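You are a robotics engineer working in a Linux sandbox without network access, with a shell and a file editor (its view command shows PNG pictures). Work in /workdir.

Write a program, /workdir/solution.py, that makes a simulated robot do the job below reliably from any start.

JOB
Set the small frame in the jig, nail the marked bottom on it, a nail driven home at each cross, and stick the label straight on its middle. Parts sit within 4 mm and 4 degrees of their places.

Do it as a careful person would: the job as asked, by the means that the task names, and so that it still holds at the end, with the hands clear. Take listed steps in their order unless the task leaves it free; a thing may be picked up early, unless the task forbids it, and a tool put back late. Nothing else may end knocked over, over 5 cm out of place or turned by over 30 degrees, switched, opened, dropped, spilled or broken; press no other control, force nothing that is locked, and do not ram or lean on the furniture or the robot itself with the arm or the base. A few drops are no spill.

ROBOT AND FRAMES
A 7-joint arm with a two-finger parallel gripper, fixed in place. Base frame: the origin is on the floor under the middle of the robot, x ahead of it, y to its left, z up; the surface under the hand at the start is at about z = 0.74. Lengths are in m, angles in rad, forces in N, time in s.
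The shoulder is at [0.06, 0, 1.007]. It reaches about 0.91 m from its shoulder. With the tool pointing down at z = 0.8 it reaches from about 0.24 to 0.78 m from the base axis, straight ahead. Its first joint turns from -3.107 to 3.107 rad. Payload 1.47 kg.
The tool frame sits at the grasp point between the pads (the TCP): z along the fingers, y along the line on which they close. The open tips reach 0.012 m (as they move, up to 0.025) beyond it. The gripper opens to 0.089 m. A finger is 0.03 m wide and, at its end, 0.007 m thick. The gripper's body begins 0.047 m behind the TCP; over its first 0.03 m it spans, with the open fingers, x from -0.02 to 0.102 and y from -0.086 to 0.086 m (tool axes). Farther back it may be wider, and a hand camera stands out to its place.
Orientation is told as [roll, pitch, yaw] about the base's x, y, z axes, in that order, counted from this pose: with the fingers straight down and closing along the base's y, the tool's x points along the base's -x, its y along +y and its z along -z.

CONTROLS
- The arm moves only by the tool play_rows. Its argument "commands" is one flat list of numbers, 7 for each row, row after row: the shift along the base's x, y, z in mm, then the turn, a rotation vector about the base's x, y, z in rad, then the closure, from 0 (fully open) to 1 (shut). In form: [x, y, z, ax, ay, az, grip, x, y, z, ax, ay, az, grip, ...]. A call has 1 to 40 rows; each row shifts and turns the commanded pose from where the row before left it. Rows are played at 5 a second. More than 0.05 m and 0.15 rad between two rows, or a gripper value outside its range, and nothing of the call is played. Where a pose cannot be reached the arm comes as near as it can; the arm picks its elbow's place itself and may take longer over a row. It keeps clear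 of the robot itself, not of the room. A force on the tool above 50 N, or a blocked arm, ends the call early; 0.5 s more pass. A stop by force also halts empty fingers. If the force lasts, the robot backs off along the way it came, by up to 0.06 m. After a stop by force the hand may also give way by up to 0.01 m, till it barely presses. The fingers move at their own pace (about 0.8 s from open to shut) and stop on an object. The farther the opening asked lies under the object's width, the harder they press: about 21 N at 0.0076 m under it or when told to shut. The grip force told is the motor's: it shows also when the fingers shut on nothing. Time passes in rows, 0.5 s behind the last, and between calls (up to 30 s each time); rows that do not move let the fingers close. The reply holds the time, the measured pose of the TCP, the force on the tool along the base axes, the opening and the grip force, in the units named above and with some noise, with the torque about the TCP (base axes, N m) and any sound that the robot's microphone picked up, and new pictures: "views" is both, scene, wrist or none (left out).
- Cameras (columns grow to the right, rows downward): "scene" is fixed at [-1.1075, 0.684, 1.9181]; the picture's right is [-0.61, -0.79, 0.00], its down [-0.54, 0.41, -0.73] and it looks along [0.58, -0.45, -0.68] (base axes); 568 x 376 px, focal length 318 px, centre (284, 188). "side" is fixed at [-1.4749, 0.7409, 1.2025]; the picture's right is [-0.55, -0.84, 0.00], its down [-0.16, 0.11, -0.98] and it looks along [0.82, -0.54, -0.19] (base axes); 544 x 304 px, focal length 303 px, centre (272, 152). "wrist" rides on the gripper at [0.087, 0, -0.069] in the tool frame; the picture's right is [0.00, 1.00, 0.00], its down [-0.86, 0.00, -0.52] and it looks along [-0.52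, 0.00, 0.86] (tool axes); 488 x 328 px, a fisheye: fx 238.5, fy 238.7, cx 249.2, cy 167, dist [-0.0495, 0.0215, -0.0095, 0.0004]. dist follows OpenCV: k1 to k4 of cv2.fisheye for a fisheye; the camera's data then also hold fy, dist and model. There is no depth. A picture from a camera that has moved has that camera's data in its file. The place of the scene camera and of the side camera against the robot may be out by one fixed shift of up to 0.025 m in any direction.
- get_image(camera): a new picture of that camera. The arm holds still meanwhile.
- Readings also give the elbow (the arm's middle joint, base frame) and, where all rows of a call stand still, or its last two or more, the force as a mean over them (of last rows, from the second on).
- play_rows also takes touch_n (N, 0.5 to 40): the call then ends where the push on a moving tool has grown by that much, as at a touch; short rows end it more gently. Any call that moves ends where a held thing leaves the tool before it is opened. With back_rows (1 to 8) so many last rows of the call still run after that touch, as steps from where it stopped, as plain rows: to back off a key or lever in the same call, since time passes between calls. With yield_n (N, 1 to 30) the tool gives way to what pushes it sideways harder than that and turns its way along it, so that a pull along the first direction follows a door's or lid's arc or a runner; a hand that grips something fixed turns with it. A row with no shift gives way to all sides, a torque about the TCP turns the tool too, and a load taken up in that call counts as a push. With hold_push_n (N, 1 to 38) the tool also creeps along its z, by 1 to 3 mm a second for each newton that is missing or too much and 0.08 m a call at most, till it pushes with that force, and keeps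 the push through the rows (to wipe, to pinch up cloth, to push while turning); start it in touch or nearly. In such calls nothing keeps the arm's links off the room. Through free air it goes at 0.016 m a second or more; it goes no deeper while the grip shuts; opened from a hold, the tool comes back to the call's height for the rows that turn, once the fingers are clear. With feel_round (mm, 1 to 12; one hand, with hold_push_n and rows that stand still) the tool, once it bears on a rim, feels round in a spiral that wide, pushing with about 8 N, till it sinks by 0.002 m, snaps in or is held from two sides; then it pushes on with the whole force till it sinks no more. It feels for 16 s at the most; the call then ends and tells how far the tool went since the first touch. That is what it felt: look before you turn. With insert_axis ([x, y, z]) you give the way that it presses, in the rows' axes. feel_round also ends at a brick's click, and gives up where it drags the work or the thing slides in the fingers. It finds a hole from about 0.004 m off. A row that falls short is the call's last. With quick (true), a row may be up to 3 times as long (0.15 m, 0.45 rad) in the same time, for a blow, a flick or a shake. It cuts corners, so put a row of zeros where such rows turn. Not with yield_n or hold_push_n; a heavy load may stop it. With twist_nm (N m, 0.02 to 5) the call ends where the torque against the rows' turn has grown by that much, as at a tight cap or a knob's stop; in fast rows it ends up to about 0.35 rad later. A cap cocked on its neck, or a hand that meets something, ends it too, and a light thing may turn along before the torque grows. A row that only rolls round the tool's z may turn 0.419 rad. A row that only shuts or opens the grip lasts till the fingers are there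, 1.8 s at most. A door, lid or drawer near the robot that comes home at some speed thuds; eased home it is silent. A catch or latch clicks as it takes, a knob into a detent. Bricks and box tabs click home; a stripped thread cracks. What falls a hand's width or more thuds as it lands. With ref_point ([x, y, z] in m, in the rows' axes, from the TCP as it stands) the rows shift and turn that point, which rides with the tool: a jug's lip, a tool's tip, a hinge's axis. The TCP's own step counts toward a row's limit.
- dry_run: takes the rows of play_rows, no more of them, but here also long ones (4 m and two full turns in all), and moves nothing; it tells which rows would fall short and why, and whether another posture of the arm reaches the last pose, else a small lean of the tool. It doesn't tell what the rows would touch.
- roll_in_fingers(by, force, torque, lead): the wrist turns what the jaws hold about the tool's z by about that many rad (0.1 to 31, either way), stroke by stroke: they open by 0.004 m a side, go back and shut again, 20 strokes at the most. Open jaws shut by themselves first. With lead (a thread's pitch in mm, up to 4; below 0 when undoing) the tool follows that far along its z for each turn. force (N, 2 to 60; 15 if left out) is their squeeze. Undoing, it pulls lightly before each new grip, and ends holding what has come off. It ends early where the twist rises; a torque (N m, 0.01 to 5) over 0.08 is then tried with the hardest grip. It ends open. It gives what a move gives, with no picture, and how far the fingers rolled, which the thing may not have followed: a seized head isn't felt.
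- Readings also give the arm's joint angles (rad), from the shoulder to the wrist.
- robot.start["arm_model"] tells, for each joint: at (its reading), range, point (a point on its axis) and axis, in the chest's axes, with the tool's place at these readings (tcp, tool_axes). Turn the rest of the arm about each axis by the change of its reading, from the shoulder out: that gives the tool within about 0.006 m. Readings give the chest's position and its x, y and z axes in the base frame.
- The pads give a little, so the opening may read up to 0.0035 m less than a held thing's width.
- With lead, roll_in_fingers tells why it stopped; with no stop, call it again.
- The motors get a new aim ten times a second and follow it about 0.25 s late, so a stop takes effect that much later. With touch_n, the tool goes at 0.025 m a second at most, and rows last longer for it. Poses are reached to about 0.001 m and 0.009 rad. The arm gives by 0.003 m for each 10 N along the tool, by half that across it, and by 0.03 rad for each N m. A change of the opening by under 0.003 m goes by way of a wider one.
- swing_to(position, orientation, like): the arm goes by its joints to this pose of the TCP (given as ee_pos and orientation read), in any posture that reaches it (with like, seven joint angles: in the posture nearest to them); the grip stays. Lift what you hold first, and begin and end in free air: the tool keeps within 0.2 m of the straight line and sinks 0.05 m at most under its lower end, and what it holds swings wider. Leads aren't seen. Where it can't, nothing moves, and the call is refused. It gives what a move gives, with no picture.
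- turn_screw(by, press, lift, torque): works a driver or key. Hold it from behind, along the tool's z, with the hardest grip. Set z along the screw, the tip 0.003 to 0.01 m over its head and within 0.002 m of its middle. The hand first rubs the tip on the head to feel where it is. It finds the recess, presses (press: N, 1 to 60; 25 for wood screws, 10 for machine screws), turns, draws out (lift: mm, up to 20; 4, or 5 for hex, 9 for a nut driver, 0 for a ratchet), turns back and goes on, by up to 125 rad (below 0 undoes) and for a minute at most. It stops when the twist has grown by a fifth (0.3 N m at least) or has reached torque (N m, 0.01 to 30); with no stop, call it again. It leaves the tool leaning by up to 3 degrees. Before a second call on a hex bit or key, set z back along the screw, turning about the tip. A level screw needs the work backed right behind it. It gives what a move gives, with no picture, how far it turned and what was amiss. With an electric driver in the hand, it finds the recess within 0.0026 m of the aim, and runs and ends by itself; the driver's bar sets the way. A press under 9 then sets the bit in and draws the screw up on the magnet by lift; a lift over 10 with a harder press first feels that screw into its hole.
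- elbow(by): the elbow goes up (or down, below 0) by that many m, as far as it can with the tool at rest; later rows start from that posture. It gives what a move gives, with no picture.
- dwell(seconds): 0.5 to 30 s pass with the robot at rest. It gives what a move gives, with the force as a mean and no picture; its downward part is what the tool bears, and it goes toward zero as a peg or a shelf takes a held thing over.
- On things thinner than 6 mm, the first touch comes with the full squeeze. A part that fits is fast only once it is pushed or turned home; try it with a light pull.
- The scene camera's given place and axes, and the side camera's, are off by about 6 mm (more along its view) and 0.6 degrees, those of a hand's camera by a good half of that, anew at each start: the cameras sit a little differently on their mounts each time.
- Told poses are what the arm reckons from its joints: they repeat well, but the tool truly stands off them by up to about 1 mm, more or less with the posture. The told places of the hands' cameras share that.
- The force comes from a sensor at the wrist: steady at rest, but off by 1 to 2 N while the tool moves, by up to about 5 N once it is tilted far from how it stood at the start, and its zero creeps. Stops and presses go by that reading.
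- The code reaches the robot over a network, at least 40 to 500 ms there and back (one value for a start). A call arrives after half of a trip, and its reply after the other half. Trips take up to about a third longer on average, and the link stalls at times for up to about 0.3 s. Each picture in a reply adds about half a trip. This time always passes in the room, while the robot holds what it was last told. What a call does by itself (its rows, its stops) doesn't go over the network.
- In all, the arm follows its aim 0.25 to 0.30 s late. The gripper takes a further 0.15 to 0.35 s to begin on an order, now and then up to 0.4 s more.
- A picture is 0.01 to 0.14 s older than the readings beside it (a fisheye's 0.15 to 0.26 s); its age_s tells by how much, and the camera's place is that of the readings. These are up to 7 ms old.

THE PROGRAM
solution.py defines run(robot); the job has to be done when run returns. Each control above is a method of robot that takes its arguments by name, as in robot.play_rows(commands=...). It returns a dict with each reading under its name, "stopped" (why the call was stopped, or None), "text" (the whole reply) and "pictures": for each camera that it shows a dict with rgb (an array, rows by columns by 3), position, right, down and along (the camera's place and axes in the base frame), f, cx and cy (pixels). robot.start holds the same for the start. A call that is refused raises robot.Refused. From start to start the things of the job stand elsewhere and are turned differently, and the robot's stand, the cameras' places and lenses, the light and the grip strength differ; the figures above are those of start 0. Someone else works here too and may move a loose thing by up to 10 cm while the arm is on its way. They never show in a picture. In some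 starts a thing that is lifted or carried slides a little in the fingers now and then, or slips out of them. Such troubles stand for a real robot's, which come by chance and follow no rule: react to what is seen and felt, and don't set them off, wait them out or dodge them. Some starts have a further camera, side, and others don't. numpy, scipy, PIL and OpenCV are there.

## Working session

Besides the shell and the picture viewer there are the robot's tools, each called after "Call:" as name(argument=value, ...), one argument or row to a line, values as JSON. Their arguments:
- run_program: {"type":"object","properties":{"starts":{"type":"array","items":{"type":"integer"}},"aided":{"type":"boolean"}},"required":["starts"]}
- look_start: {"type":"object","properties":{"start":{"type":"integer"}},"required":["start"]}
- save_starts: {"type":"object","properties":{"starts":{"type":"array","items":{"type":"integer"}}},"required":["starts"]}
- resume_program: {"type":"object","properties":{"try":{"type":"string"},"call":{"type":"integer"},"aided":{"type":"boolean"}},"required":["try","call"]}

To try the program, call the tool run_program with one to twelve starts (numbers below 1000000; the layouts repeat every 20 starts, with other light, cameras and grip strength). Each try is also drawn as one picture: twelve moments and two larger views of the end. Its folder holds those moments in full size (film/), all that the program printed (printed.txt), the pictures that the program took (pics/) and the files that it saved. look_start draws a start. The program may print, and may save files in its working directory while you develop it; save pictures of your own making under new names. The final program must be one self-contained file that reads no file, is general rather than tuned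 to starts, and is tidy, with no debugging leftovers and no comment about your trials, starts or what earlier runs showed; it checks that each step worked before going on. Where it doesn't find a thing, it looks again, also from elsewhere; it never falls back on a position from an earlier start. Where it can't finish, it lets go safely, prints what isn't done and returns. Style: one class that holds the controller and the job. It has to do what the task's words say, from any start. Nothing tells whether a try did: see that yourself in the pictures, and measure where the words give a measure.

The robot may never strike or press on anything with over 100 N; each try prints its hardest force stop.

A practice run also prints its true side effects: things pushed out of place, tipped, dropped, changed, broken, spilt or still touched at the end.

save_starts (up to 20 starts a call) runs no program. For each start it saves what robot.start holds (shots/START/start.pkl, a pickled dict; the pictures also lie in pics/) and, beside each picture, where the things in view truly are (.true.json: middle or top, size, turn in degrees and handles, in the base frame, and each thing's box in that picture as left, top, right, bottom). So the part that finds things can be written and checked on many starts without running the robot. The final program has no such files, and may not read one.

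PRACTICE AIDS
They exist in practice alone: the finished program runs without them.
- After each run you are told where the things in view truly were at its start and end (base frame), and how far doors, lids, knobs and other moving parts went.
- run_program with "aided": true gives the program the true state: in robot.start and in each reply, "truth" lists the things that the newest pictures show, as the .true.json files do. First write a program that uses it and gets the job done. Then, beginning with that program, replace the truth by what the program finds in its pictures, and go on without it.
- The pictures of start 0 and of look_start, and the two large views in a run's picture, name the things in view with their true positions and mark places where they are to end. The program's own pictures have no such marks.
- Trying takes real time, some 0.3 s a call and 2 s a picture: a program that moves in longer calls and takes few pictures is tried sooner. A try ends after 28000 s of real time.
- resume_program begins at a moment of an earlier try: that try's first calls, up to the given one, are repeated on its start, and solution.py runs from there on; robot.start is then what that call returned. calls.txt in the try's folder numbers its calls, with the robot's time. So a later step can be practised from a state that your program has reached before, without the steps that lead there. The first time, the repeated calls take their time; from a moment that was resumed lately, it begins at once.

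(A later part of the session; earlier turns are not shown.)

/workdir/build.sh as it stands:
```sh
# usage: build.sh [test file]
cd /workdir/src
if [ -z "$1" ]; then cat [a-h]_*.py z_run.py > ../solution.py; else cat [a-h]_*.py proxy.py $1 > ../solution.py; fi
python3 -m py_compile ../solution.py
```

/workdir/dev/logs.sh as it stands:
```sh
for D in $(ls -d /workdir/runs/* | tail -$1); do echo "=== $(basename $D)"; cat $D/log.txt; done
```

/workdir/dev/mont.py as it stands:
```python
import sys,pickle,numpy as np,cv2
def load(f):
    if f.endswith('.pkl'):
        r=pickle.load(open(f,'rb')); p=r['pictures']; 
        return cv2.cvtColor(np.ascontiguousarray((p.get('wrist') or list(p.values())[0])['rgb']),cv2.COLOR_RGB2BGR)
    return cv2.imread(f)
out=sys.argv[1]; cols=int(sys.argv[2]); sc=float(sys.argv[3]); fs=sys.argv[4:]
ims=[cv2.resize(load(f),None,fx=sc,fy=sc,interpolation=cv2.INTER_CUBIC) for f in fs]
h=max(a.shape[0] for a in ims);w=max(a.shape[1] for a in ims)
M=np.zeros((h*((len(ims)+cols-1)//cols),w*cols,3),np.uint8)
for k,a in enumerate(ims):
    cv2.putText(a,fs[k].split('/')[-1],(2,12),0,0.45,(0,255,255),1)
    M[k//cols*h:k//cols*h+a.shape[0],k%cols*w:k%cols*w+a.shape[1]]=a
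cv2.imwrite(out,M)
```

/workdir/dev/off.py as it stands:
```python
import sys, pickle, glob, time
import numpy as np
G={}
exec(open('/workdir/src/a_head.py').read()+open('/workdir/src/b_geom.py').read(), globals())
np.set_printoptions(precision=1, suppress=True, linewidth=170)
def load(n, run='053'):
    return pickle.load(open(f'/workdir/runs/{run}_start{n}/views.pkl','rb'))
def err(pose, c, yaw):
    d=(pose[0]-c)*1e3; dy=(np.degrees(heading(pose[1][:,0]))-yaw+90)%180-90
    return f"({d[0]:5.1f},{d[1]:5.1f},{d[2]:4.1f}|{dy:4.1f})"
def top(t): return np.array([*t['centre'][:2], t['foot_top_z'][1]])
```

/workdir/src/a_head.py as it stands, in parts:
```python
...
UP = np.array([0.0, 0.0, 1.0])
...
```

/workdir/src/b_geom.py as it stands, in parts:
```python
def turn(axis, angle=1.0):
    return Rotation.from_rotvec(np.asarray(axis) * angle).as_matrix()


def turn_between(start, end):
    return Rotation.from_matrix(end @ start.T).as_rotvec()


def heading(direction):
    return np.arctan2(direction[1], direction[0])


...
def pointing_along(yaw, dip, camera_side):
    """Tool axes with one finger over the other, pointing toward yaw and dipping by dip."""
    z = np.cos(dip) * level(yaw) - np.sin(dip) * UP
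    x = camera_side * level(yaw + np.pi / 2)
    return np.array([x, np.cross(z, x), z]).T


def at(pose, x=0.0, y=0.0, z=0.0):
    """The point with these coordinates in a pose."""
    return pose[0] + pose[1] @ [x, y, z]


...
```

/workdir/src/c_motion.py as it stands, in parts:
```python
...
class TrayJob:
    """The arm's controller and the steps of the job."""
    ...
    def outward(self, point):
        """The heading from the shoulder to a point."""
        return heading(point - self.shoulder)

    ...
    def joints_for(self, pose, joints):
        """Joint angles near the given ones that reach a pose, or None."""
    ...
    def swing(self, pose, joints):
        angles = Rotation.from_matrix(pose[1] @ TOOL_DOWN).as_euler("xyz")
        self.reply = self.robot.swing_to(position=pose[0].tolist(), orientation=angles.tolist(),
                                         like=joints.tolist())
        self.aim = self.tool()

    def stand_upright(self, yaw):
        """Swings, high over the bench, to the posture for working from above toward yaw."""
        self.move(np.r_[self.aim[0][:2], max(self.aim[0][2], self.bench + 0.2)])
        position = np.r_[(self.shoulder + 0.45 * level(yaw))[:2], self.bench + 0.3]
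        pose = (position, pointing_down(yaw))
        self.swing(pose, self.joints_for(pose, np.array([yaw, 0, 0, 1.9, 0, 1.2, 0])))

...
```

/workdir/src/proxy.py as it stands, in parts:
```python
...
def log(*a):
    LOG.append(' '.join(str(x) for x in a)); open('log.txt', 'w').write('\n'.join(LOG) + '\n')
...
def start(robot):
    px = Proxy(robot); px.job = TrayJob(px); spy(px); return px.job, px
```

```bash
cd /workdir; cat dev/base.py | cut -c1-200; cat dev/exp4.py | cut -c1-220
```

```text
import numpy as np, cv2, pickle
from scipy.spatial.transform import Rotation as Rot
np.set_printoptions(precision=4,suppress=True,linewidth=160)
R0=np.diag([-1.,1,-1])
def rz(a): return Rot.from_euler('z',a).as_matrix()
def ry(a): return Rot.from_euler('y',a).as_matrix()
def rx(a): return Rot.from_euler('x',a).as_matrix()
class Arm:
    def __init__(s,start):
        m=start['arm_model']; s.at=np.array(m['at']); s.rng=np.array(m['range'])
        s.pt=np.array(m['point'])+[0,0,1.007]; s.ax=np.array(m['axis']); s.ax/=np.linalg.norm(s.ax,axis=1)[:,None]
        s.tcp=np.array(m['tcp'])+[0,0,1.007]; s.Rt=np.array(m['tool_axes']).T
    def fk(s,q):
        R=np.eye(3); t=np.zeros(3); pts=[];axs=[]
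        for i in range(7):
            pts.append(R@s.pt[i]+t); axs.append(R@s.ax[i])
            Ri=Rot.from_rotvec(s.ax[i]*(q[i]-s.at[i])).as_matrix()
            t=t+R@(s.pt[i]-Ri@s.pt[i]); R=R@Ri
        return R@s.tcp+t,R@s.Rt,np.array(pts),np.array(axs)
    def ik(s,p,R,q0,qp=None,it=60,w=None):
        q=np.array(q0,float)
        for k in range(it):
            pp,RR,pts,axs=s.fk(q)
            e=np.r_[p-pp,0.3*Rot.from_matrix(R@RR.T).as_rotvec()]
            J=np.vstack([np.cross(axs,pp-pts).T,0.3*axs.T])
            Ji=J.T@np.linalg.inv(J@J.T+1e-4*np.eye(6))
            dq=Ji@e
            if qp is not None and k<it-10: dq+=0.3*(np.eye(7)-Ji@J)@((qp-q)*(1 if w is None else w))
            n=np.abs(dq).max(); dq*=min(1,0.3/max(n,1e-9))
            q=np.clip(q+dq,s.rng[:,0],s.rng[:,1])
        return q,np.linalg.norm(e)
class B:
    def __init__(s,robot,start0=None):
        s.r=robot; s.last=robot.start; s.grip=0.0
        if 'ee_pos' not in s.last: s.last=robot.dwell(seconds=0.5)
        s.sync(); s.n=0
        if 'arm_model' in robot.start: s.arm=Arm(robot.start)
    def sync(s): s.p=np.array(s.last['ee_pos']); s.R=s.Rm(s.last)
    def Rm(s,rep): return Rot.from_euler('xyz',rep['orientation']).as_matrix()@R0
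    def rows(s,p,R,step=0.045,ang=0.14,grip=None,p0=None,Rs=None):
        p0=s.p if p0 is None else p0; Rs=s.R if Rs is None else Rs
        d=np.array(p)-p0; rv=Rot.from_matrix(R@Rs.T).as_rotvec()
        n=max(1,int(np.ceil(max(np.linalg.norm(d)/step,np.linalg.norm(rv)/ang))))
        return [[*(d/n*1000),*(rv/n),s.grip if grip is None else grip]]*n
    def play(s,rows,**k):
        rep=s.r.play_rows(commands=[float(x) for r in rows for x in r],**k); s.last=rep
        return rep
    def brief(s,tag=''):
        r=s.last; d=np.array(r['ee_pos'])-O; Fo=np.array(r.get('mean force',r['force'])); M=np.array(r['moment'])
        extra={k:v for k,v in r.items() if k not in('time_s','ee_pos','orientation','force','moment','gripper_width','finger_force','joint angles','stopped','text','truth','pictures','elbow','chest po
        print(f"{tag} t{r['time_s']} J({(d@u-JU)*1e3:.1f},{(d@v-JV)*1e3:.1f},{d[2]*1e3:.1f}) F({Fo@u:.1f},{Fo@v:.1f},{Fo[2]:.1f}) M({M@u:.2f},{M@v:.2f},{M[2]:.2f}) w{r['gripper_width']*1e3:.1f} g{r['f
    def go(s,p,R=None,step=0.045,show=None,**k):
        R=s.R if R is None else R
        rows=s.rows(p,R,step)
        while len(rows)>40:
            s.play(rows[:40]); rows=rows[40:]
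        rep=s.play(rows,**k)
        s.p=np.array(p,float); s.R=R
        if rep['stopped'] or np.linalg.norm(s.p-rep['ee_pos'])>0.01: s.sync(); s.brief(f'STOP {show}')
        elif show is not None: s.brief(show)
        return rep
    def fine(s,p,R=None,n=2):
        for _ in range(n):
            s.sync(); R=s.R if R is None else R
            if np.linalg.norm(s.p-p)<0.0003: break
            s.play(s.rows(p,R)+[[0,0,0,0,0,0,s.grip]])
        s.p=np.array(p,float); s.R=R
    def fingers(s,g,n=1,show=None):
        s.grip=g; s.play([[0,0,0,0,0,0,g]]*n)
        if show is not None: s.brief(show)
    def swing(s,p,R,like):
        s.last=s.r.swing_to(position=[float(x) for x in p],orientation=[float(x) for x in Rot.from_matrix(R@R0.T).as_euler('xyz')],like=[float(x) for x in like]); s.p=np.array(p,float); s.R=R
    def natural(s,p,R):
        az=np.arctan2(p[1],p[0]-0.06); x=R[:,0]
        q7=(az-np.arctan2(x[1],x[0])+np.pi)%(2*np.pi)-np.pi
        q0=np.array([az,0.2,0,1.7,0,1.2,q7]); q,e=s.arm.ik(np.array(p),R,q0,q0,w=np.array([1,0,1,0,0,0,0]))
        return q
    def pic(s,name,cam='wrist'):
        rep=s.r.get_image(camera=cam); rep=dict(rep); rep['state']={k:v for k,v in s.last.items() if k!='pictures'}
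        pickle.dump(rep,open(f'{name}.pkl','wb'))
        return rep
    def truth(s,name=None):
        for t in s.last.get('truth',[]):
            if name is None or name in t['name']:
                d=np.array(t['centre'])-O
                print(f"      {t['name']} J({(d@u-JU)*1e3:.1f},{(d@v-JV)*1e3:.1f},{d[2]*1e3:.0f}) yaw {t['yaw']} tilt {t['tilt']} z {t['foot_top_z']} size {t['size']}",{k:x for k,x in t.items() if k n
def side(yaw,tilt,up=1):
    z=np.array([np.cos(yaw)*np.cos(tilt),np.sin(yaw)*np.cos(tilt),-np.sin(tilt)]); x=up*np.array([-np.sin(yaw),np.cos(yaw),0]); return np.array([x,np.cross(z,x),z]).T
def down(yaw):
    "yaw: direction of the tool's x (camera side)"
    return rz(yaw+np.pi)@R0
Z=np.array([0,0,1.])
a=np.radians(-45); u=rz(a)[:,0]; v=rz(a)[:,1]; O=np.array([0.154,0.748,0])
def W(uu,vv,z): return O+uu*u+vv*v+Z*z
JU,JV=0.2995,-0.0603
def Jg(uu,vv,z): return W(JU+uu,JV+vv,z)
def gw(w): return 1-w/0.0888
def rot(ax,ang): return Rot.from_rotvec(np.array(ax)*ang).as_matrix()
def nail(b):
    for t in b.last.get('truth',[]):
        d=np.array(t['centre'])-O
        if 'nail' in t['name'] and abs(t['centre'][2]-0.774)>0.002: print(f"        nail J({(d@u-JU)*1e3:.1f},{(d@v-JV)*1e3:.1f},{d[2]*1e3:.0f}) tilt {t['tilt']} z {t['foot_top_z']}")

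def things(b,names,near=None):
    for t in b.last.get('truth',[]):
        d=np.array(t['centre'])-O
        if any(n in t['name'] for n in names) and (near is None or np.linalg.norm((np.array(t['centre'])-near)[:2])<0.035): print(f"        {t['name']} J({(d@u-JU)*1e3:.1f},{(d@v-JV)*1e3:.1f},{d[2]*1e
def nz(b,C):
    for t in b.last.get('truth',[]):
        if 'nail' in t['name'] and np.linalg.norm((np.array(t['centre'])-C)[:2])<0.035: return t['foot_top_z'][0]
    return 1
LOG=[]
def log(*a):
    LOG.append(' '.join(str(x) for x in a)); open('log.txt','w').write('\n'.join(LOG)+'\n')
def near(b,C,name='nail'):
    for t in b.last.get('truth',[]):
        if name in t['name'] and np.linalg.norm((np.array(t['centre'])-C)[:2])<0.02: return t
def ns(b,C):
    t=near(b,C)
    if t is None: return 'none'
    d=np.array(t['centre'])-C
    return f"n({d@u*1e3:.1f},{d@v*1e3:.1f}) tilt{t['tilt']} z{t['foot_top_z']}"
def st(b,C):
    r=b.last; d=np.array(r['ee_pos'])-C; F=np.array(r.get('mean force',r['force']))
    return f"T({d@u*1e3:.1f},{d@v*1e3:.1f},{d[2]*1e3:.1f}) F({F@u:.1f},{F@v:.1f},{F[2]:.1f}) w{r['gripper_width']*1e3:.1f} g{r['finger_force']} {(r['stopped'] or '')[:60]} {r.get('heard','')}"

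def test(b,cases,verbose=1):
    for n,((i,j),(L,TH,he,Fs,sg)) in enumerate(zip([(0,1),(1,1),(-1,1),(0,-1),(1,-1),(-1,-1)],cases)):
        C=Jg(0.082*i,0.0023+0.0545*j-0.002*j,0.804+0.0256)
        rad=np.array([C[0]-0.06,C[1],0]); rad/=np.linalg.norm(rad)
        e={'in':-rad,'out':rad,'tan':np.cross(Z,rad)}[sg]; tan=np.cross(e,Z)
        R=down(np.arctan2(rad[1],rad[0])-np.pi/2*(sg!='tan'))
        off=-R[:,2]*(0.0232-L); log('---',L,TH,he,Fs,sg)
        N=W(0.5448+0.042*i,-0.0853+0.02*j,0.7866)+off
        b.grip=gw(0.012)
        b.go(N+Z*0.06,R); b.go(N-R[:,2]*0.02,R); b.fine(N,R)
        b.fingers(1,3)
        b.go(b.p+Z*0.015,step=0.01); b.go(N+Z*0.07)
        C=C+off
        b.go(C+Z*0.03); b.go(C+Z*0.004,views='wrist'); 
        t=near(b,C)
        if t is None: log('lost'); continue
        gap=t['foot_top_z'][0]-0.804; C=C+Z*(b.last['ee_pos'][2]-C[2]-gap)
        b.fine(C+Z*0.001)
        def state():
            Rm=b.Rm(b.last); Q=np.array(b.last['ee_pos'])+0.0232*Rm[:,2]; Lh=(0.8296-Q[2])/-Rm[2,2]
            y=Rm[:,1]*np.sign(Rm[:,1]@e)
            return Q-Lh*Rm[:,2]-y*max(0,b.last['gripper_width']-0.0033)/2,Lh,np.arcsin(-Rm[:,2]@e),np.array(b.last.get('mean force',b.last['force']))
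        P=state()[0]
        def still(): return [[0,0,0,0,0,0,b.grip]]*2
        b.play([[0,0,-1,0,0,0,1]]+[[*(-rad*0.3)[:2],-1.1,0,0,0,1]]*4+still())
        def show(tag):
            h,Lh,th,F=state(); t=near(b,C); s='none'
            if t: d=np.array(t['centre'])-P; s=f"n({d@e*1e3:.1f},{d@tan*1e3:.1f}) t{t['tilt']} z{t['foot_top_z'][0]}"
            log(f"{tag} th{th:.2f} h({(h-P)@e*1e3:.1f},{(h-P)@tan*1e3:.1f}) L{Lh*1e3:.1f} F({F@e:.1f},{F@tan:.1f},{F[2]:.1f}) w{b.last['gripper_width']*1e3:.1f}",s,(b.last['stopped'] or '')[:50])
        def step(Fz,dth,he=0,gain=0.8,dz=0,de=0,n=2):
            h,Lh,th,F=state(); dF=Fz-F[2]
            m=(P+e*he-h)*1000*gain*[1,1,0]-rad*0.19*dF-Z*(dF/1.45+dz)+e*de
            b.play([[*(m/n),*(-tan*dth/n),b.grip]]*n+still(),ref_point=[float(x) for x in h-np.array(b.last['ee_pos'])])
        if state()[1]>0.0048: show('deep'); b.fingers(gw(0.03),2); b.sync(); b.go(b.p+Z*0.06); continue
        step(6.5,0.1,he)
        for k in range(20):
            if n<verbose: show('tilt')
            h,Lh,th,F=state()
            if th>TH-0.02: break
            step(7.5+(F@e>1.2)*1.5,min(0.06,TH-th),he)
        step(9.3,0,he); show('ready')
        for Fz in Fs:
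            L0=state()[1]; step(Fz,0,he,gain=0.3,n=3); show(Fz)
            t=near(b,C)
            if t['foot_top_z'][0]<0.8025: break
        for k in range(3):
            b.last=b.r.dwell(seconds=10)
            if n<verbose or k==2: show('hold')
        b.sync(); b.fingers(gw(0.03),2);  b.sync(); b.go(b.p+Z*0.04); show('rel')
        b.go(b.p+Z*0.02,R)
```

```bash
cd /workdir; cat >> dev/off.py <<'EOF'
exec(open('/workdir/src/c_motion.py').read(), globals())
import json
def layout(n):
    tr={}
    for f in glob.glob(f'/workdir/shots/{n}/pics/*.true.json'):
        d=json.load(open(f))
        for t in (d if isinstance(d,list) else d.get('things',d)): tr[t['name']]=t
    b=tr['marked bottom']; R=turn(UP,np.radians(b['yaw']))
    return tr,(np.r_[b['centre'][:2],0.752]+R@[0.2995,-0.0603,0],R)
def offjob(n):
    return TrayJob(SimpleNamespace(start=pickle.load(open(f'/workdir/shots/{n}/start.pkl','rb'))))
EOF
cat > /tmp/t.py <<'EOF'
exec(open('/workdir/dev/off.py').read())
np.set_printoptions(precision=2)
job=offjob(0); print(job.model['range'], job.model['point'], job.model['tcp'])
def path(J,B,side,dip):
    yaw=heading(J[1][:,1]); P=[]
    def add(pose,y,z,d): P.append((np.r_[at(pose,0,y)[:2],z],pointing_along(yaw,d,side)))
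    add(B,-0.11,0.92,0.3);add(B,-0.10,0.79,0.3);add(B,-0.065,0.79,0.3);add(B,-0.065,0.81,0.13);add(B,-0.065,0.9,0.13)
    M=((B[0]+J[0])/2,J[1]); add(M,-0.08,0.9,(0.13+dip)/2)
    add(J,-0.09,0.9,dip);add(J,-0.09,0.803,dip);add(J,-0.115,0.803,dip);add(J,-0.115,0.9,dip)
    return P
for n in range(20):
    tr,J=layout(n); job=offjob(n); B=(np.array(tr['marked bottom']['centre']),J[1]); out=f"{n} rB{np.linalg.norm((B[0]-job.shoulder)[:2]):.2f} rJ{np.linalg.norm((J[0]-job.shoulder)[:2]):.2f} "
    for side in (1,-1):
      for flip in (-1,1):
        res='-'
        for dip in (0.15,0.3,0.45,0.6,0.75):
            P=path(J,B,side,dip); az=job.outward(B[0])
            q=np.array([az-0.2*flip,0.9,0,1.6,2*flip,1.07,-flip*side*1.0]); ok=True; Q=[]
            for p in P:
                q=job.joints_for(p,q)
                if q is None: ok=False;break
                Q.append(q)
            if ok:
                Q=np.array(Q); m=np.minimum(Q-job.model['range'][:,0],job.model['range'][:,1]-Q).min(0); res=f"{dip} m{m.min():.2f}@{m.argmin()+1} q4min{Q[:,3].min():.2f}"; break
        out+=f" | s{side} f{flip} {res}"
    print(out)
EOF
python3 /tmp/t.py
```

```text
[[-3.05  3.05]
 [-2.02  2.06]
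 [-3.05  3.05]
 [-0.05  3.16]
 [-3.05  3.05]
 [-1.66  3.11]
 [-3.05  3.05]] [[ 0.06  0.    0.  ]
 [ 0.06  0.    0.  ]
 [ 0.02 -0.06  0.28]
 [ 0.06 -0.03  0.3 ]
 [ 0.35  0.17  0.29]
 [ 0.35  0.17  0.29]
 [ 0.41  0.22  0.19]] [0.41 0.22 0.04]
0 rB0.75 rJ0.56  | s1 f-1 0.15 m0.35@4 q4min1.64 | s1 f1 0.15 m0.06@2 q4min1.70 | s-1 f-1 0.15 m0.34@4 q4min1.63 | s-1 f1 0.6 m0.04@1 q4min0.85
1 rB0.74 rJ0.59  | s1 f-1 0.15 m0.16@5 q4min1.80 | s1 f1 0.15 m0.03@6 q4min1.52 | s-1 f-1 0.15 m0.16@5 q4min1.79 | s-1 f1 0.45 m0.00@5 q4min1.34
2 rB0.66 rJ0.49  | s1 f-1 0.15 m0.04@4 q4min2.09 | s1 f1 0.15 m0.00@6 q4min1.82 | s-1 f-1 0.15 m0.03@4 q4min2.08 | s-1 f1 -
3 rB0.67 rJ0.54  | s1 f-1 - | s1 f1 0.6 m0.11@2 q4min1.77 | s-1 f-1 - | s-1 f1 0.6 m0.00@5 q4min1.72
4 rB0.72 rJ0.59  | s1 f-1 - | s1 f1 0.45 m0.01@5 q4min1.61 | s-1 f-1 - | s-1 f1 0.6 m0.00@5 q4min1.57
5 rB0.72 rJ0.55  | s1 f-1 0.15 m0.26@4 q4min1.81 | s1 f1 0.15 m0.01@2 q4min1.80 | s-1 f-1 0.15 m0.26@4 q4min1.80 | s-1 f1 0.45 m0.00@5 q4min1.25
6 rB0.63 rJ0.49  | s1 f-1 0.3 m0.00@5 q4min2.22 | s1 f1 - | s-1 f-1 0.3 m0.01@5 q4min2.21 | s-1 f1 -
7 rB0.74 rJ0.59  | s1 f-1 0.15 m0.16@5 q4min1.80 | s1 f1 0.15 m0.03@6 q4min1.52 | s-1 f-1 0.15 m0.16@5 q4min1.79 | s-1 f1 0.45 m0.00@5 q4min1.34
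8 rB0.67 rJ0.48  | s1 f-1 0.15 m0.07@4 q4min1.95 | s1 f1 0.15 m0.02@2 q4min1.97 | s-1 f-1 0.15 m0.07@4 q4min1.95 | s-1 f1 0.15 m0.00@5 q4min1.41
9 rB0.60 rJ0.42  | s1 f-1 - | s1 f1 - | s-1 f-1 - | s-1 f1 0.15 m0.00@5 q4min1.75
10 rB0.65 rJ0.49  | s1 f-1 0.15 m0.04@4 q4min2.09 | s1 f1 0.15 m0.00@6 q4min1.82 | s-1 f-1 0.15 m0.03@4 q4min2.08 | s-1 f1 -
11 rB0.64 rJ0.43  | s1 f-1 0.6 m0.03@4 q4min2.05 | s1 f1 0.15 m0.00@4 q4min2.08 | s-1 f-1 0.6 m0.03@4 q4min2.05 | s-1 f1 0.15 m0.00@5 q4min1.51
12 rB0.78 rJ0.64  | s1 f-1 0.15 m0.13@5 q4min1.62 | s1 f1 0.15 m0.18@6 q4min1.32 | s-1 f-1 0.15 m0.13@5 q4min1.61 | s-1 f1 0.45 m0.00@5 q4min1.11
13 rB0.77 rJ0.60  | s1 f-1 0.15 m0.34@5 q4min1.66 | s1 f1 0.15 m0.01@2 q4min1.65 | s-1 f-1 0.15 m0.34@5 q4min1.65 | s-1 f1 0.45 m0.00@5 q4min1.03
14 rB0.72 rJ0.59  | s1 f-1 - | s1 f1 0.45 m0.01@5 q4min1.61 | s-1 f-1 - | s-1 f1 0.6 m0.00@5 q4min1.57
15 rB0.75 rJ0.55  | s1 f-1 0.15 m0.31@4 q4min1.66 | s1 f1 0.15 m0.07@2 q4min1.72 | s-1 f-1 0.15 m0.31@4 q4min1.65 | s-1 f1 0.15 m0.00@5 q4min0.86
16 rB0.74 rJ0.59  | s1 f-1 0.15 m0.16@5 q4min1.80 | s1 f1 0.15 m0.03@6 q4min1.52 | s-1 f-1 0.15 m0.16@5 q4min1.79 | s-1 f1 0.45 m0.00@5 q4min1.34
17 rB0.68 rJ0.50  | s1 f-1 0.15 m0.11@4 q4min1.94 | s1 f1 0.15 m0.01@2 q4min1.94 | s-1 f-1 0.15 m0.10@4 q4min1.93 | s-1 f1 -
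18 rB0.70 rJ0.54  | s1 f-1 0.15 m0.19@5 q4min1.96 | s1 f1 0.15 m0.00@6 q4min1.69 | s-1 f-1 0.15 m0.19@5 q4min1.95 | s-1 f1 0.6 m0.00@5 q4min1.52
19 rB0.68 rJ0.50  | s1 f-1 0.15 m0.11@4 q4min1.94 | s1 f1 0.15 m0.01@2 q4min1.94 | s-1 f-1 0.15 m0.10@4 q4min1.93 | s-1 f1 -
```

```bash
cd /workdir; cat > /tmp/t.py <<'EOF'
exec(open('/workdir/dev/off.py').read())
np.set_printoptions(precision=2)
for n in (0,2,3,4,6,8,9,11,12):
    tr,J=layout(n); job=offjob(n); B=(np.array(tr['marked bottom']['centre']),J[1]); out=f"{n} rB{np.linalg.norm((B[0]-job.shoulder)[:2]):.2f} rJ{np.linalg.norm((J[0]-job.shoulder)[:2]):.2f} "
    yaw=heading(J[1][:,1]); print(out, 'rel', round(yaw-job.outward(B[0]),2), round(yaw-job.outward(J[0]),2))
    for name,P,y,z in (('B',B,-0.065,0.795),('J',J,-0.07,0.81)):
      for side in (1,-1):
        p=np.r_[at(P,0,y)[:2],z]; az=job.outward(p); q=np.array([az,0.3,0,1.7,0,1.2,-side*1.57]); last=None; o=''
        for dip in np.arange(1.5,0.05,-0.1):
            q=job.joints_for((p,pointing_along(yaw,dip,side)),q)
            if q is None or np.minimum(q-job.model['range'][:,0],job.model['range'][:,1]-q).min()<0.03: break
            last=(round(dip,1),q)
            if abs(dip-0.7)<0.01: o=f"  at0.7 {q}"
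        print('   ',name,side,last,o)
EOF
python3 /tmp/t.py; grep -n -i "bearer" -r shots/0/pics/*.true.json | cut -c1-100 | head -3; python3 -c "
import json,glob
for f in glob.glob('/workdir/shots/0/pics/*.true.json'):
    d=json.load(open(f)); print([t['name'] for t in (d if isinstance(d,list) else d['things'])])"
```

```text
0 rB0.75 rJ0.56  rel -0.66 -0.3
    B 1 (np.float64(0.1), array([ 2.66,  1.8 , -1.37,  1.73, -0.22,  0.12,  0.5 ]))   at0.7 [ 2.27  1.03 -0.85  1.71 -0.38  0.16 -0.08]
    B -1 (np.float64(0.8), array([ 2.16,  0.94, -0.72,  1.67, -0.36,  0.23,  2.93])) 
    J 1 (np.float64(0.1), array([ 2.84,  1.91, -0.99,  2.64,  0.45, -0.69,  0.2 ]))   at0.7 [ 2.47  1.13 -1.38  2.62 -0.61 -0.75  0.03]
    J -1 (np.float64(1.1), array([ 1.58,  0.23, -0.52,  2.46, -0.78,  0.04,  2.66])) 
2 rB0.66 rJ0.49  rel -0.59 -0.13
    B 1 (np.float64(0.1), array([ 2.93,  1.88, -1.28,  2.19, -0.1 , -0.11,  0.51]))   at0.7 [ 2.51  0.96 -1.09  2.16 -0.53 -0.12  0.08]
    B -1 (np.float64(0.9), array([ 2.22,  0.68, -0.79,  2.1 , -0.54,  0.07,  2.98])) 
    J 1 (np.float64(0.1), array([ 0.98,  0.38,  0.12,  2.9 , -2.82,  1.61,  1.57]))   at0.7 [ 0.9   0.02  0.06  2.66 -2.81  0.42  1.38]
    J -1 (np.float64(1.1), array([ 1.  ,  0.06, -0.26,  2.62, -1.43, -0.03,  2.97])) 
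3 rB0.67 rJ0.54  rel -0.48 -0.02
    B 1 (np.float64(0.1), array([ 2.76,  1.94, -1.23,  2.18,  0.3 , -0.28,  0.17]))   at0.7 [ 2.34  0.97 -1.05  2.17 -0.34 -0.25 -0.19]
    B -1 (np.float64(0.6), array([ 2.43,  1.13, -1.12,  2.19, -0.25, -0.33,  3.02]))   at0.7 [ 2.34  0.97 -1.05  2.17 -0.34 -0.25  2.95]
    J 1 (np.float64(0.3), array([ 1.06,  0.88, -0.21,  2.65,  0.09, -1.62, -1.37]))   at0.7 [ 1.09  0.42 -0.27  2.78 -0.03 -0.91 -1.43]
    J -1 (np.float64(0.3), array([ 1.06,  0.88, -0.21,  2.65,  0.09, -1.62,  1.77]))   at0.7 [ 1.09  0.42 -0.27  2.78 -0.03 -0.91  1.71]
4 rB0.72 rJ0.59  rel -0.45 -0.02
    B 1 (np.float64(0.1), array([ 2.57,  1.94, -1.27,  2.01,  0.44, -0.31, -0.  ]))   at0.7 [ 2.15  0.97 -0.93  2.01 -0.25 -0.21 -0.35]
    B -1 (np.float64(0.3), array([ 2.46,  1.59, -1.2 ,  2.05,  0.19, -0.4 ,  3.02]))   at0.7 [ 2.15  0.97 -0.93  2.01 -0.25 -0.21  2.79]
    J 1 (np.float64(0.2), array([ 0.94,  0.95, -0.11,  2.45,  0.07, -1.62, -1.46]))   at0.7 [ 0.95  0.46 -0.14  2.61 -0.01 -0.8  -1.49]
    J -1 (np.float64(0.2), array([ 0.94,  0.95, -0.11,  2.45,  0.07, -1.62,  1.68]))   at0.7 [ 0.95  0.46 -0.14  2.61 -0.01 -0.8   1.65]
6 rB0.63 rJ0.49  rel -0.52 -0.03
    B 1 (np.float64(0.1), array([ 2.95,  1.93, -1.22,  2.32,  0.07, -0.24,  0.42]))   at0.7 [ 2.53  0.99 -1.17  2.3  -0.52 -0.27  0.05]
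    B -1 (np.float64(0.9), array([ 2.24,  0.65, -0.89,  2.23, -0.61, -0.05,  2.99])) 
    J 1 (np.float64(0.5), array([ 0.91,  0.65, -0.06,  2.87,  0.06, -1.45, -1.51]))   at0.7 [ 0.92  0.37 -0.07  2.93  0.04 -1.03 -1.53]
    J -1 (np.float64(0.5), array([ 0.91,  0.65, -0.06,  2.87,  0.06, -1.45,  1.63]))   at0.7 [ 0.92  0.37 -0.07  2.93  0.04 -1.03  1.61]
8 rB0.67 rJ0.48  rel -0.67 -0.25
    B 1 (np.float64(0.1), array([ 2.14,  1.77, -1.31,  2.04, -0.32,  0.06,  0.63]))   at0.7 [ 1.73  0.94 -1.01  2.03 -0.55  0.05  0.13]
    B -1 (np.float64(0.9), array([ 1.46,  0.72, -0.72,  1.98, -0.49,  0.19,  3.01])) 
    J 1 (np.float64(0.1), array([ 0.54,  0.39,  0.1 ,  2.86, -2.51,  1.58,  1.6 ]))   at0.7 [ 0.38  0.01 -0.02  2.69 -2.51  0.47  1.23]
    J -1 (np.float64(1.2), array([ 0.31,  0.01, -0.09,  2.68, -0.75,  0.11,  2.52])) 
9 rB0.60 rJ0.42  rel -0.66 -0.17
    B 1 (np.float64(0.1), array([ 2.33,  1.71, -1.27,  2.26, -0.65,  0.04,  0.95]))   at0.7 [ 1.93  0.89 -1.17  2.25 -0.9  -0.04  0.49]
    B -1 (np.float64(1.1), array([ 1.26,  0.45, -0.5 ,  2.18, -0.52,  0.27,  2.89])) 
    J 1 (np.float64(0.1), array([-1.71, -1.43,  2.69,  2.85,  0.99, -1.54, -0.39]))   at0.7 [-1.6  -0.7   2.05  3.11 -0.04 -1.04 -0.75]
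    J -1 (np.float64(0.1), array([-1.71, -1.43,  2.69,  2.85,  0.99, -1.54,  2.75]))   at0.7 [-1.6  -0.7   2.05  3.11 -0.04 -1.04  2.39]
11 rB0.64 rJ0.43  rel -0.72 -0.28
    B 1 (np.float64(0.1), array([ 2.26,  1.64, -1.26,  2.11, -0.61,  0.17,  0.85]))   at0.7 [ 1.87  0.87 -1.04  2.12 -0.73  0.1   0.34]
    B -1 (np.float64(1.0), array([ 1.44,  0.58, -0.61,  2.06, -0.53,  0.28,  3.02])) 
    J 1 (np.float64(0.1), array([ 0.13,  0.46,  0.58,  2.98, -2.45,  1.8 ,  1.52]))   at0.7 [-0.06 -0.14  0.51  2.84 -2.46  0.47  1.3 ]
    J -1 (np.float64(1.2), array([ 0.06, -0.13,  0.19,  2.84, -0.75,  0.1 ,  2.56])) 
12 rB0.78 rJ0.64  rel -0.48 -0.1
    B 1 (np.float64(0.1), array([ 2.4 ,  1.97, -1.42,  1.72,  0.29, -0.16,  0.11]))   at0.7 [ 1.99  1.05 -0.81  1.69 -0.24 -0.03 -0.39]
    B -1 (np.float64(0.4), array([ 2.26,  1.46, -1.17,  1.75, -0.02, -0.22,  3.02]))   at0.7 [ 1.99  1.05 -0.81  1.69 -0.24 -0.03  2.75]
    J 1 (np.float64(0.1), array([ 1.35,  1.11, -0.39,  2.23,  0.33, -1.5 , -1.19]))   at0.7 [ 1.35  0.57 -0.44  2.43 -0.02 -0.67 -1.26]
    J -1 (np.float64(0.1), array([ 1.35,  1.11, -0.39,  2.23,  0.33, -1.5 ,  1.95]))   at0.7 [ 1.35  0.57 -0.44  2.43 -0.02 -0.67  1.89]
['small frame', 'marked bottom', 'paper label', 'peen hammer', 'label feeder']
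['small frame', 'marked bottom', 'paper label', 'peen hammer', 'label feeder']
['small frame', 'marked bottom', 'paper label', 'peen hammer', 'label feeder']
```

```bash
cd /workdir; cat >> src/proxy.py <<'EOF'
def true_layout(job, robot):
    tr = {t['name']: t for t in robot.start['truth']}
    for t in robot.get_image(camera='scene')['truth']: tr[t['name']] = t
    b = tr['marked bottom']; R = turn(UP, np.radians(b['yaw']))
    job.jig = (np.r_[b['centre'][:2], 0.752] + R @ [0.2995, -0.0603, 0], R)
    return tr
EOF
cat > src/t_dry.py <<'EOF'
def run(robot):
    job = TrayJob(robot)
    tr = true_layout(job, robot); J = job.jig; B = (np.array(tr['marked bottom']['centre']), J[1]); yaw = heading(J[1][:, 1])
    def P(pose, y, z, d, skew=0, side=1): return (np.r_[at(pose, 0, y)[:2], z], pointing_along(yaw, d, side) @ turn([0, 1, 0], skew))
    def dry(poses):
        rows = []; p, R = job.aim
        for q, S in poses: rows += [*(1000 * (q - p)), *turn_between(R, S), 0]; p, R = q, S
        t = robot.dry_run(commands=[float(x) for x in rows])['text']
        return 'ok' if 'every' in t else t.split('(')[0].split(':')[1].replace('row', '').replace(' ', '')[:4]
    az = job.outward(B[0])
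    for name, like in (('flip', [az + 0.2, 0.7, 0, 1.6, -2, 1.07, 1.0]), ('nat', [az + 0.5, 0.5, -0.5, 2.0, -0.2, -0.5, -0.5])):
        job.stand_upright(az)
        p = P(B, -0.13, 1.0, 0.5)
        try: job.swing(p, np.array(like))
        except robot.Refused as e: log(name, 'refused', e); continue
        log(name, np.round(job.reply['joint angles'], 2))
        for b in (0.13, 0.5):
            pick = [P(B, -0.11, 0.79, max(b, 0.3)), P(B, -0.065, 0.79, max(b, 0.3)), P(B, -0.065, 0.81, b), P(B, -0.065, 0.9, b)]
            log('  pick', b, [(c, dry(pick + [P(J, -0.08, 0.92, c), P(J, -0.08, 0.803, c), P(J, -0.11, 0.803, c), P(J, -0.11, 0.9, c)])) for c in (0.15, 0.3, 0.5, 0.7, 0.9, 1.1)])
EOF
bash build.sh t_dry.py
```

```text
(no output)
```

Call:
run_program(
  starts=[0,2,3,4,6,8,9,11,12,17],
  aided=true,
)

```text
start 0: the program ran to its end; ended at 15 s after 19 calls; force stops 0; side effects: none; picture: runs/054_start0/film.png
truly, at the start (base frame, m): small frame middle [0.034, 0.636, 0.763], turned -62.0 degrees; marked bottom middle [0.154, 0.748, 0.788], turned -45.0 degrees; paper label middle [0.655, 0.373, 0.816], turned -27.0 degrees; peen hammer middle [0.436, 0.17, 0.788], turned -45.0 degrees; label feeder middle [0.679, 0.42, 0.777], turned -27.0 degrees
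truly, at the end (base frame, m): small frame middle [0.034, 0.636, 0.763], turned -62.0 degrees; marked bottom middle [0.154, 0.748, 0.788], turned -45.0 degrees; paper label middle [0.655, 0.373, 0.816], turned -27.0 degrees; peen hammer middle [0.436, 0.17, 0.788], turned -45.0 degrees

start 2: the program ran to its end; ended at 14 s after 31 calls; force stops 0; side effects: none; picture: runs/054_start2/film.png
truly, at the start (base frame, m): small frame middle [0.076, 0.488, 0.763], turned 152.0 degrees; marked bottom middle [0.19, 0.642, 0.788], turned -45.0 degrees; paper label middle [0.666, 0.262, 0.816], turned -32.0 degrees; leaflet middle [0.528, 0.607, 0.873], turned -52.0 degrees; peen hammer middle [0.471, 0.063, 0.788], turned -45.0 degrees
truly, at the end (base frame, m): small frame middle [0.076, 0.488, 0.763], turned 152.0 degrees; marked bottom middle [0.19, 0.642, 0.788], turned -45.0 degrees; paper label middle [0.666, 0.262, 0.816], turned -32.0 degrees

start 3: the program ran to its end; ended at 20 s after 31 calls; force stops 0; side effects: none; picture: runs/054_start3/film.png
truly, at the start (base frame, m): small frame middle [0.139, 0.549, 0.763], turned 133.0 degrees; marked bottom middle [0.26, 0.642, 0.788], turned -45.0 degrees; paper label middle [0.736, 0.224, 0.816], turned -37.0 degrees
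truly, at the end (base frame, m): small frame middle [0.139, 0.549, 0.763], turned 133.0 degrees; marked bottom middle [0.26, 0.642, 0.788], turned -45.0 degrees; paper label middle [0.736, 0.224, 0.816], turned -37.0 degrees; leaflet middle [0.558, 0.621, 0.873], turned -47.0 degrees

start 4: the program ran to its end; ended at 15 s after 19 calls; force stops 0; side effects: none; picture: runs/054_start4/film.png
truly, at the start (base frame, m): small frame middle [0.164, 0.59, 0.763], turned -37.0 degrees; marked bottom middle [0.296, 0.677, 0.788], turned -45.0 degrees; paper label middle [0.731, 0.302, 0.816], turned -61.0 degrees; peen hammer middle [0.577, 0.099, 0.788], turned -45.0 degrees
truly, at the end (base frame, m): small frame middle [0.164, 0.59, 0.763], turned -37.0 degrees; marked bottom middle [0.296, 0.677, 0.788], turned -45.0 degrees; paper label middle [0.731, 0.302, 0.816], turned -61.0 degrees

start 6: the program ran to its end; ended at 16 s after 31 calls; force stops 0; side effects: none; picture: runs/054_start6/film.png
truly, at the start (base frame, m): small frame middle [0.12, 0.494, 0.763], turned -46.0 degrees; marked bottom middle [0.225, 0.607, 0.788], turned -45.0 degrees; paper label middle [0.693, 0.254, 0.816], turned -40.0 degrees; peen hammer middle [0.506, 0.028, 0.788], turned -45.0 degrees; label feeder middle [0.727, 0.294, 0.777], turned -40.0 degrees
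truly, at the end (base frame, m): small frame middle [0.12, 0.494, 0.763], turned -46.0 degrees; marked bottom middle [0.225, 0.607, 0.788], turned -45.0 degrees; paper label middle [0.693, 0.254, 0.816], turned -40.0 degrees

start 8: the program ran to its end; ended at 13 s after 19 calls; force stops 0; side effects: none; picture: runs/054_start8/film.png
truly, at the start (base frame, m): small frame middle [0.408, 0.472, 0.763], turned -72.0 degrees; marked bottom middle [0.588, 0.42, 0.788], turned -90.0 degrees; paper label middle [0.6, -0.155, 0.816], turned -101.0 degrees; peen hammer middle [0.378, -0.188, 0.788], turned -90.0 degrees; label feeder middle [0.652, -0.165, 0.777], turned -101.0 degrees
truly, at the end (base frame, m): small frame middle [0.408, 0.472, 0.763], turned -72.0 degrees; marked bottom middle [0.588, 0.42, 0.788], turned -90.0 degrees; paper label middle [0.6, -0.155, 0.816], turned -101.0 degrees; leaflet middle [0.806, 0.239, 0.873], turned -86.0 degrees

start 9: the program ran to its end; ended at 16 s after 31 calls; force stops 0; side effects: none; picture: runs/054_start9/film.png
truly, at the start (base frame, m): small frame middle [0.357, 0.413, 0.763], turned 80.0 degrees; marked bottom middle [0.538, 0.37, 0.788], turned -90.0 degrees; paper label middle [0.542, -0.237, 0.816], turned -76.0 degrees; leaflet middle [0.753, 0.108, 0.873], turned -95.0 degrees; label feeder middle [0.593, -0.224, 0.777], turned -76.0 degrees; peen hammer middle [0.328, -0.238, 0.788], turned -90.0 degrees
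truly, at the end (base frame, m): small frame middle [0.357, 0.413, 0.763], turned 80.0 degrees; marked bottom middle [0.538, 0.37, 0.788], turned -90.0 degrees; paper label middle [0.542, -0.237, 0.816], turned -76.0 degrees

start 11: the program ran to its end; ended at 12 s after 19 calls; force stops 0; side effects: none; picture: runs/054_start11/film.png
truly, at the start (base frame, m): small frame middle [0.352, 0.428, 0.763], turned 68.0 degrees; marked bottom middle [0.538, 0.42, 0.788], turned -90.0 degrees; paper label middle [0.599, -0.175, 0.816], turned -117.0 degrees; peen hammer middle [0.328, -0.188, 0.788], turned -90.0 degrees; label feeder middle [0.646, -0.199, 0.777], turned -117.0 degrees
truly, at the end (base frame, m): small frame middle [0.352, 0.428, 0.763], turned 68.0 degrees; marked bottom middle [0.538, 0.42, 0.788], turned -90.0 degrees; paper label middle [0.599, -0.175, 0.816], turned -117.0 degrees; leaflet middle [0.741, 0.219, 0.873], turned -85.0 degrees

start 12: the program ran to its end; ended at 12 s after 19 calls; force stops 0; side effects: none; picture: runs/054_start12/film.png
truly, at the start (base frame, m): small frame middle [0.187, 0.601, 0.763], turned 165.0 degrees; marked bottom middle [0.296, 0.748, 0.788], turned -45.0 degrees; paper label middle [0.751, 0.422, 0.816], turned -72.0 degrees
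truly, at the end (base frame, m): small frame middle [0.187, 0.601, 0.763], turned 165.0 degrees; marked bottom middle [0.296, 0.748, 0.788], turned -45.0 degrees; paper label middle [0.751, 0.422, 0.816], turned -72.0 degrees

start 17: the program ran to its end; ended at 16 s after 31 calls; force stops 0; side effects: none; picture: runs/054_start17/film.png
truly, at the start (base frame, m): small frame middle [0.011, 0.59, 0.763], turned 148.0 degrees; marked bottom middle [0.154, 0.677, 0.788], turned -45.0 degrees; paper label middle [0.561, 0.296, 0.816], turned -59.0 degrees
truly, at the end (base frame, m): small frame middle [0.011, 0.59, 0.763], turned 148.0 degrees; marked bottom middle [0.154, 0.677, 0.788], turned -45.0 degrees; paper label middle [0.561, 0.296, 0.816], turned -59.0 degrees; leaflet middle [0.408, 0.696, 0.873], turned -48.0 degrees
```

```bash
cd /workdir; bash dev/logs.sh 10 | tr -d "'" | cut -c1-150
```

```text
=== 054_start0
flip [ 1.53  0.34  0.28  1.83 -1.46  0.91  0.38]
  pick 0.13 [(0.15, ok), (0.3, ok), (0.5, ok), (0.7, ok), (0.9, ok), (1.1, ok)]
  pick 0.5 [(0.15, ok), (0.3, ok), (0.5, ok), (0.7, ok), (0.9, ok), (1.1, ok)]
nat refused it found no way there; nothing moved
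=== 054_start11
flip [ 0.79  0.04  0.39  2.18 -1.38  0.99  0.49]
  pick 0.13 [(0.15, 8), (0.3, ok), (0.5, ok), (0.7, ok), (0.9, ok), (1.1, ok)]
  pick 0.5 [(0.15, 8), (0.3, ok), (0.5, ok), (0.7, ok), (0.9, ok), (1.1, ok)]
nat refused it found no way there; nothing moved
=== 054_start12
flip [ 1.5   0.3  -0.04  1.87 -1.54  0.57  0.34]
  pick 0.13 [(0.15, ok), (0.3, ok), (0.5, ok), (0.7, ok), (0.9, ok), (1.1, ok)]
  pick 0.5 [(0.15, ok), (0.3, ok), (0.5, ok), (0.7, ok), (0.9, ok), (1.1, ok)]
nat refused it found no way there; nothing moved
=== 054_start17
flip [ 1.49  0.12  0.32  2.1  -1.46  0.88  0.46]
  pick 0.13 [(0.15, ok), (0.3, ok), (0.5, ok), (0.7, ok), (0.9, ok), (1.1, ok)]
  pick 0.5 [(0.15, ok), (0.3, ok), (0.5, ok), (0.7, ok), (0.9, ok), (1.1, ok)]
nat [ 1.56  0.12  0.25  2.1  -1.45  0.88  0.45]
  pick 0.13 [(0.15, ok), (0.3, ok), (0.5, ok), (0.7, ok), (0.9, ok), (1.1, ok)]
  pick 0.5 [(0.15, ok), (0.3, ok), (0.5, ok), (0.7, ok), (0.9, ok), (1.1, ok)]
=== 054_start2
flip [ 1.4  -0.01  0.33  2.26 -1.5   0.79  0.48]
  pick 0.13 [(0.15, ok), (0.3, ok), (0.5, ok), (0.7, ok), (0.9, ok), (1.1, ok)]
  pick 0.5 [(0.15, ok), (0.3, ok), (0.5, ok), (0.7, ok), (0.9, ok), (1.1, ok)]
nat [ 1.32 -0.01  0.4   2.25 -1.49  0.78  0.47]
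  pick 0.13 [(0.15, ok), (0.3, ok), (0.5, ok), (0.7, ok), (0.9, ok), (1.1, ok)]
  pick 0.5 [(0.15, ok), (0.3, ok), (0.5, ok), (0.7, ok), (0.9, ok), (1.1, ok)]
=== 054_start3
flip [ 1.2  -0.03  0.33  2.27 -1.61  0.63  0.47]
  pick 0.13 [(0.15, ok), (0.3, 6,8), (0.5, ok), (0.7, ok), (0.9, ok), (1.1, ok)]
  pick 0.5 [(0.15, ok), (0.3, 6,8), (0.5, ok), (0.7, ok), (0.9, ok), (1.1, 8)]
nat [ 1.29 -0.03  0.24  2.27 -1.61  0.63  0.47]
  pick 0.13 [(0.15, ok), (0.3, 8), (0.5, ok), (0.7, ok), (0.9, ok), (1.1, ok)]
  pick 0.5 [(0.15, ok), (0.3, 8), (0.5, ok), (0.7, ok), (0.9, ok), (1.1, ok)]
=== 054_start4
flip [ 1.44  0.09  0.    2.13 -1.65  0.56  0.45]
  pick 0.13 [(0.15, ok), (0.3, 6,7,), (0.5, ok), (0.7, ok), (0.9, ok), (1.1, ok)]
  pick 0.5 [(0.15, ok), (0.3, 6,8), (0.5, ok), (0.7, ok), (0.9, ok), (1.1, ok)]
nat refused it found no way there; nothing moved
=== 054_start6
flip [ 1.41 -0.14  0.22  2.39 -1.54  0.7   0.48]
  pick 0.13 [(0.15, 6), (0.3, 6,7,), (0.5, ok), (0.7, ok), (0.9, ok), (1.1, ok)]
  pick 0.5 [(0.15, 6), (0.3, 6,7,), (0.5, ok), (0.7, ok), (0.9, ok), (1.1, ok)]
nat [ 1.32 -0.14  0.3   2.39 -1.54  0.68  0.48]
  pick 0.13 [(0.15, ok), (0.3, 6), (0.5, ok), (0.7, ok), (0.9, ok), (1.1, ok)]
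  pick 0.5 [(0.15, ok), (0.3, 6), (0.5, ok), (0.7, ok), (0.9, ok), (1.1, ok)]
=== 054_start8
flip [ 0.59  0.12  0.49  2.11 -1.45  0.93  0.47]
  pick 0.13 [(0.15, ok), (0.3, ok), (0.5, ok), (0.7, ok), (0.9, ok), (1.1, ok)]
  pick 0.5 [(0.15, ok), (0.3, ok), (0.5, ok), (0.7, ok), (0.9, ok), (1.1, ok)]
nat refused it found no way there; nothing moved
=== 054_start9
flip [ 0.96 -0.1   0.15  2.35 -1.39  0.92  0.5 ]
  pick 0.13 [(0.15, 7,8), (0.3, 7,8), (0.5, 8), (0.7, ok), (0.9, ok), (1.1, ok)]
  pick 0.5 [(0.15, 7,8), (0.3, 7,8), (0.5, 8), (0.7, ok), (0.9, ok), (1.1, ok)]
nat [ 0.45 -0.13  0.63  2.35 -1.35  0.85  0.48]
  pick 0.13 [(0.15, 7,8), (0.3, 7,8), (0.5, 8), (0.7, ok), (0.9, ok), (1.1, ok)]
  pick 0.5 [(0.15, 7,8), (0.3, 7,8), (0.5, 8), (0.7, ok), (0.9, ok), (1.1, ok)]
```

```bash
cd /workdir; ls runs/024_start20/film runs/024_start20/pics | head -60; ls runs/050_start20/pics | grep png | head -5
```

```text
runs/024_start20/film:
00_0s.png
01_17s.png
02_35s.png
03_60s.png
04_77s.png
05_95s.png
06_112s.png
07_133s.png
08_156s.png
09_193s.png
10_238s.png
11_265s.png

runs/024_start20/pics:
000_scene.json
000_scene.png
000_side.json
000_side.png
000_wrist.json
000_wrist.png
004_wrist.json
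004_wrist.png
061_wrist.json
061_wrist.png
072_wrist.json
072_wrist.png
098_wrist.json
098_wrist.png
128_wrist.json
128_wrist.png
150_wrist.json
150_wrist.png
171_wrist.json
171_wrist.png
196_wrist.json
196_wrist.png
063_wrist.png
069_wrist.png
072_wrist.png
079_wrist.png
081_wrist.png
```

```bash
cd /workdir; python3 dev/mont.py /tmp/a.png 3 1.1 runs/024_start20/film/0[1-3]* runs/024_start20/pics/004_wrist.png runs/024_start20/pics/061_wrist.png runs/024_start20/pics/072_wrist.png
```

```text
(no output)
```

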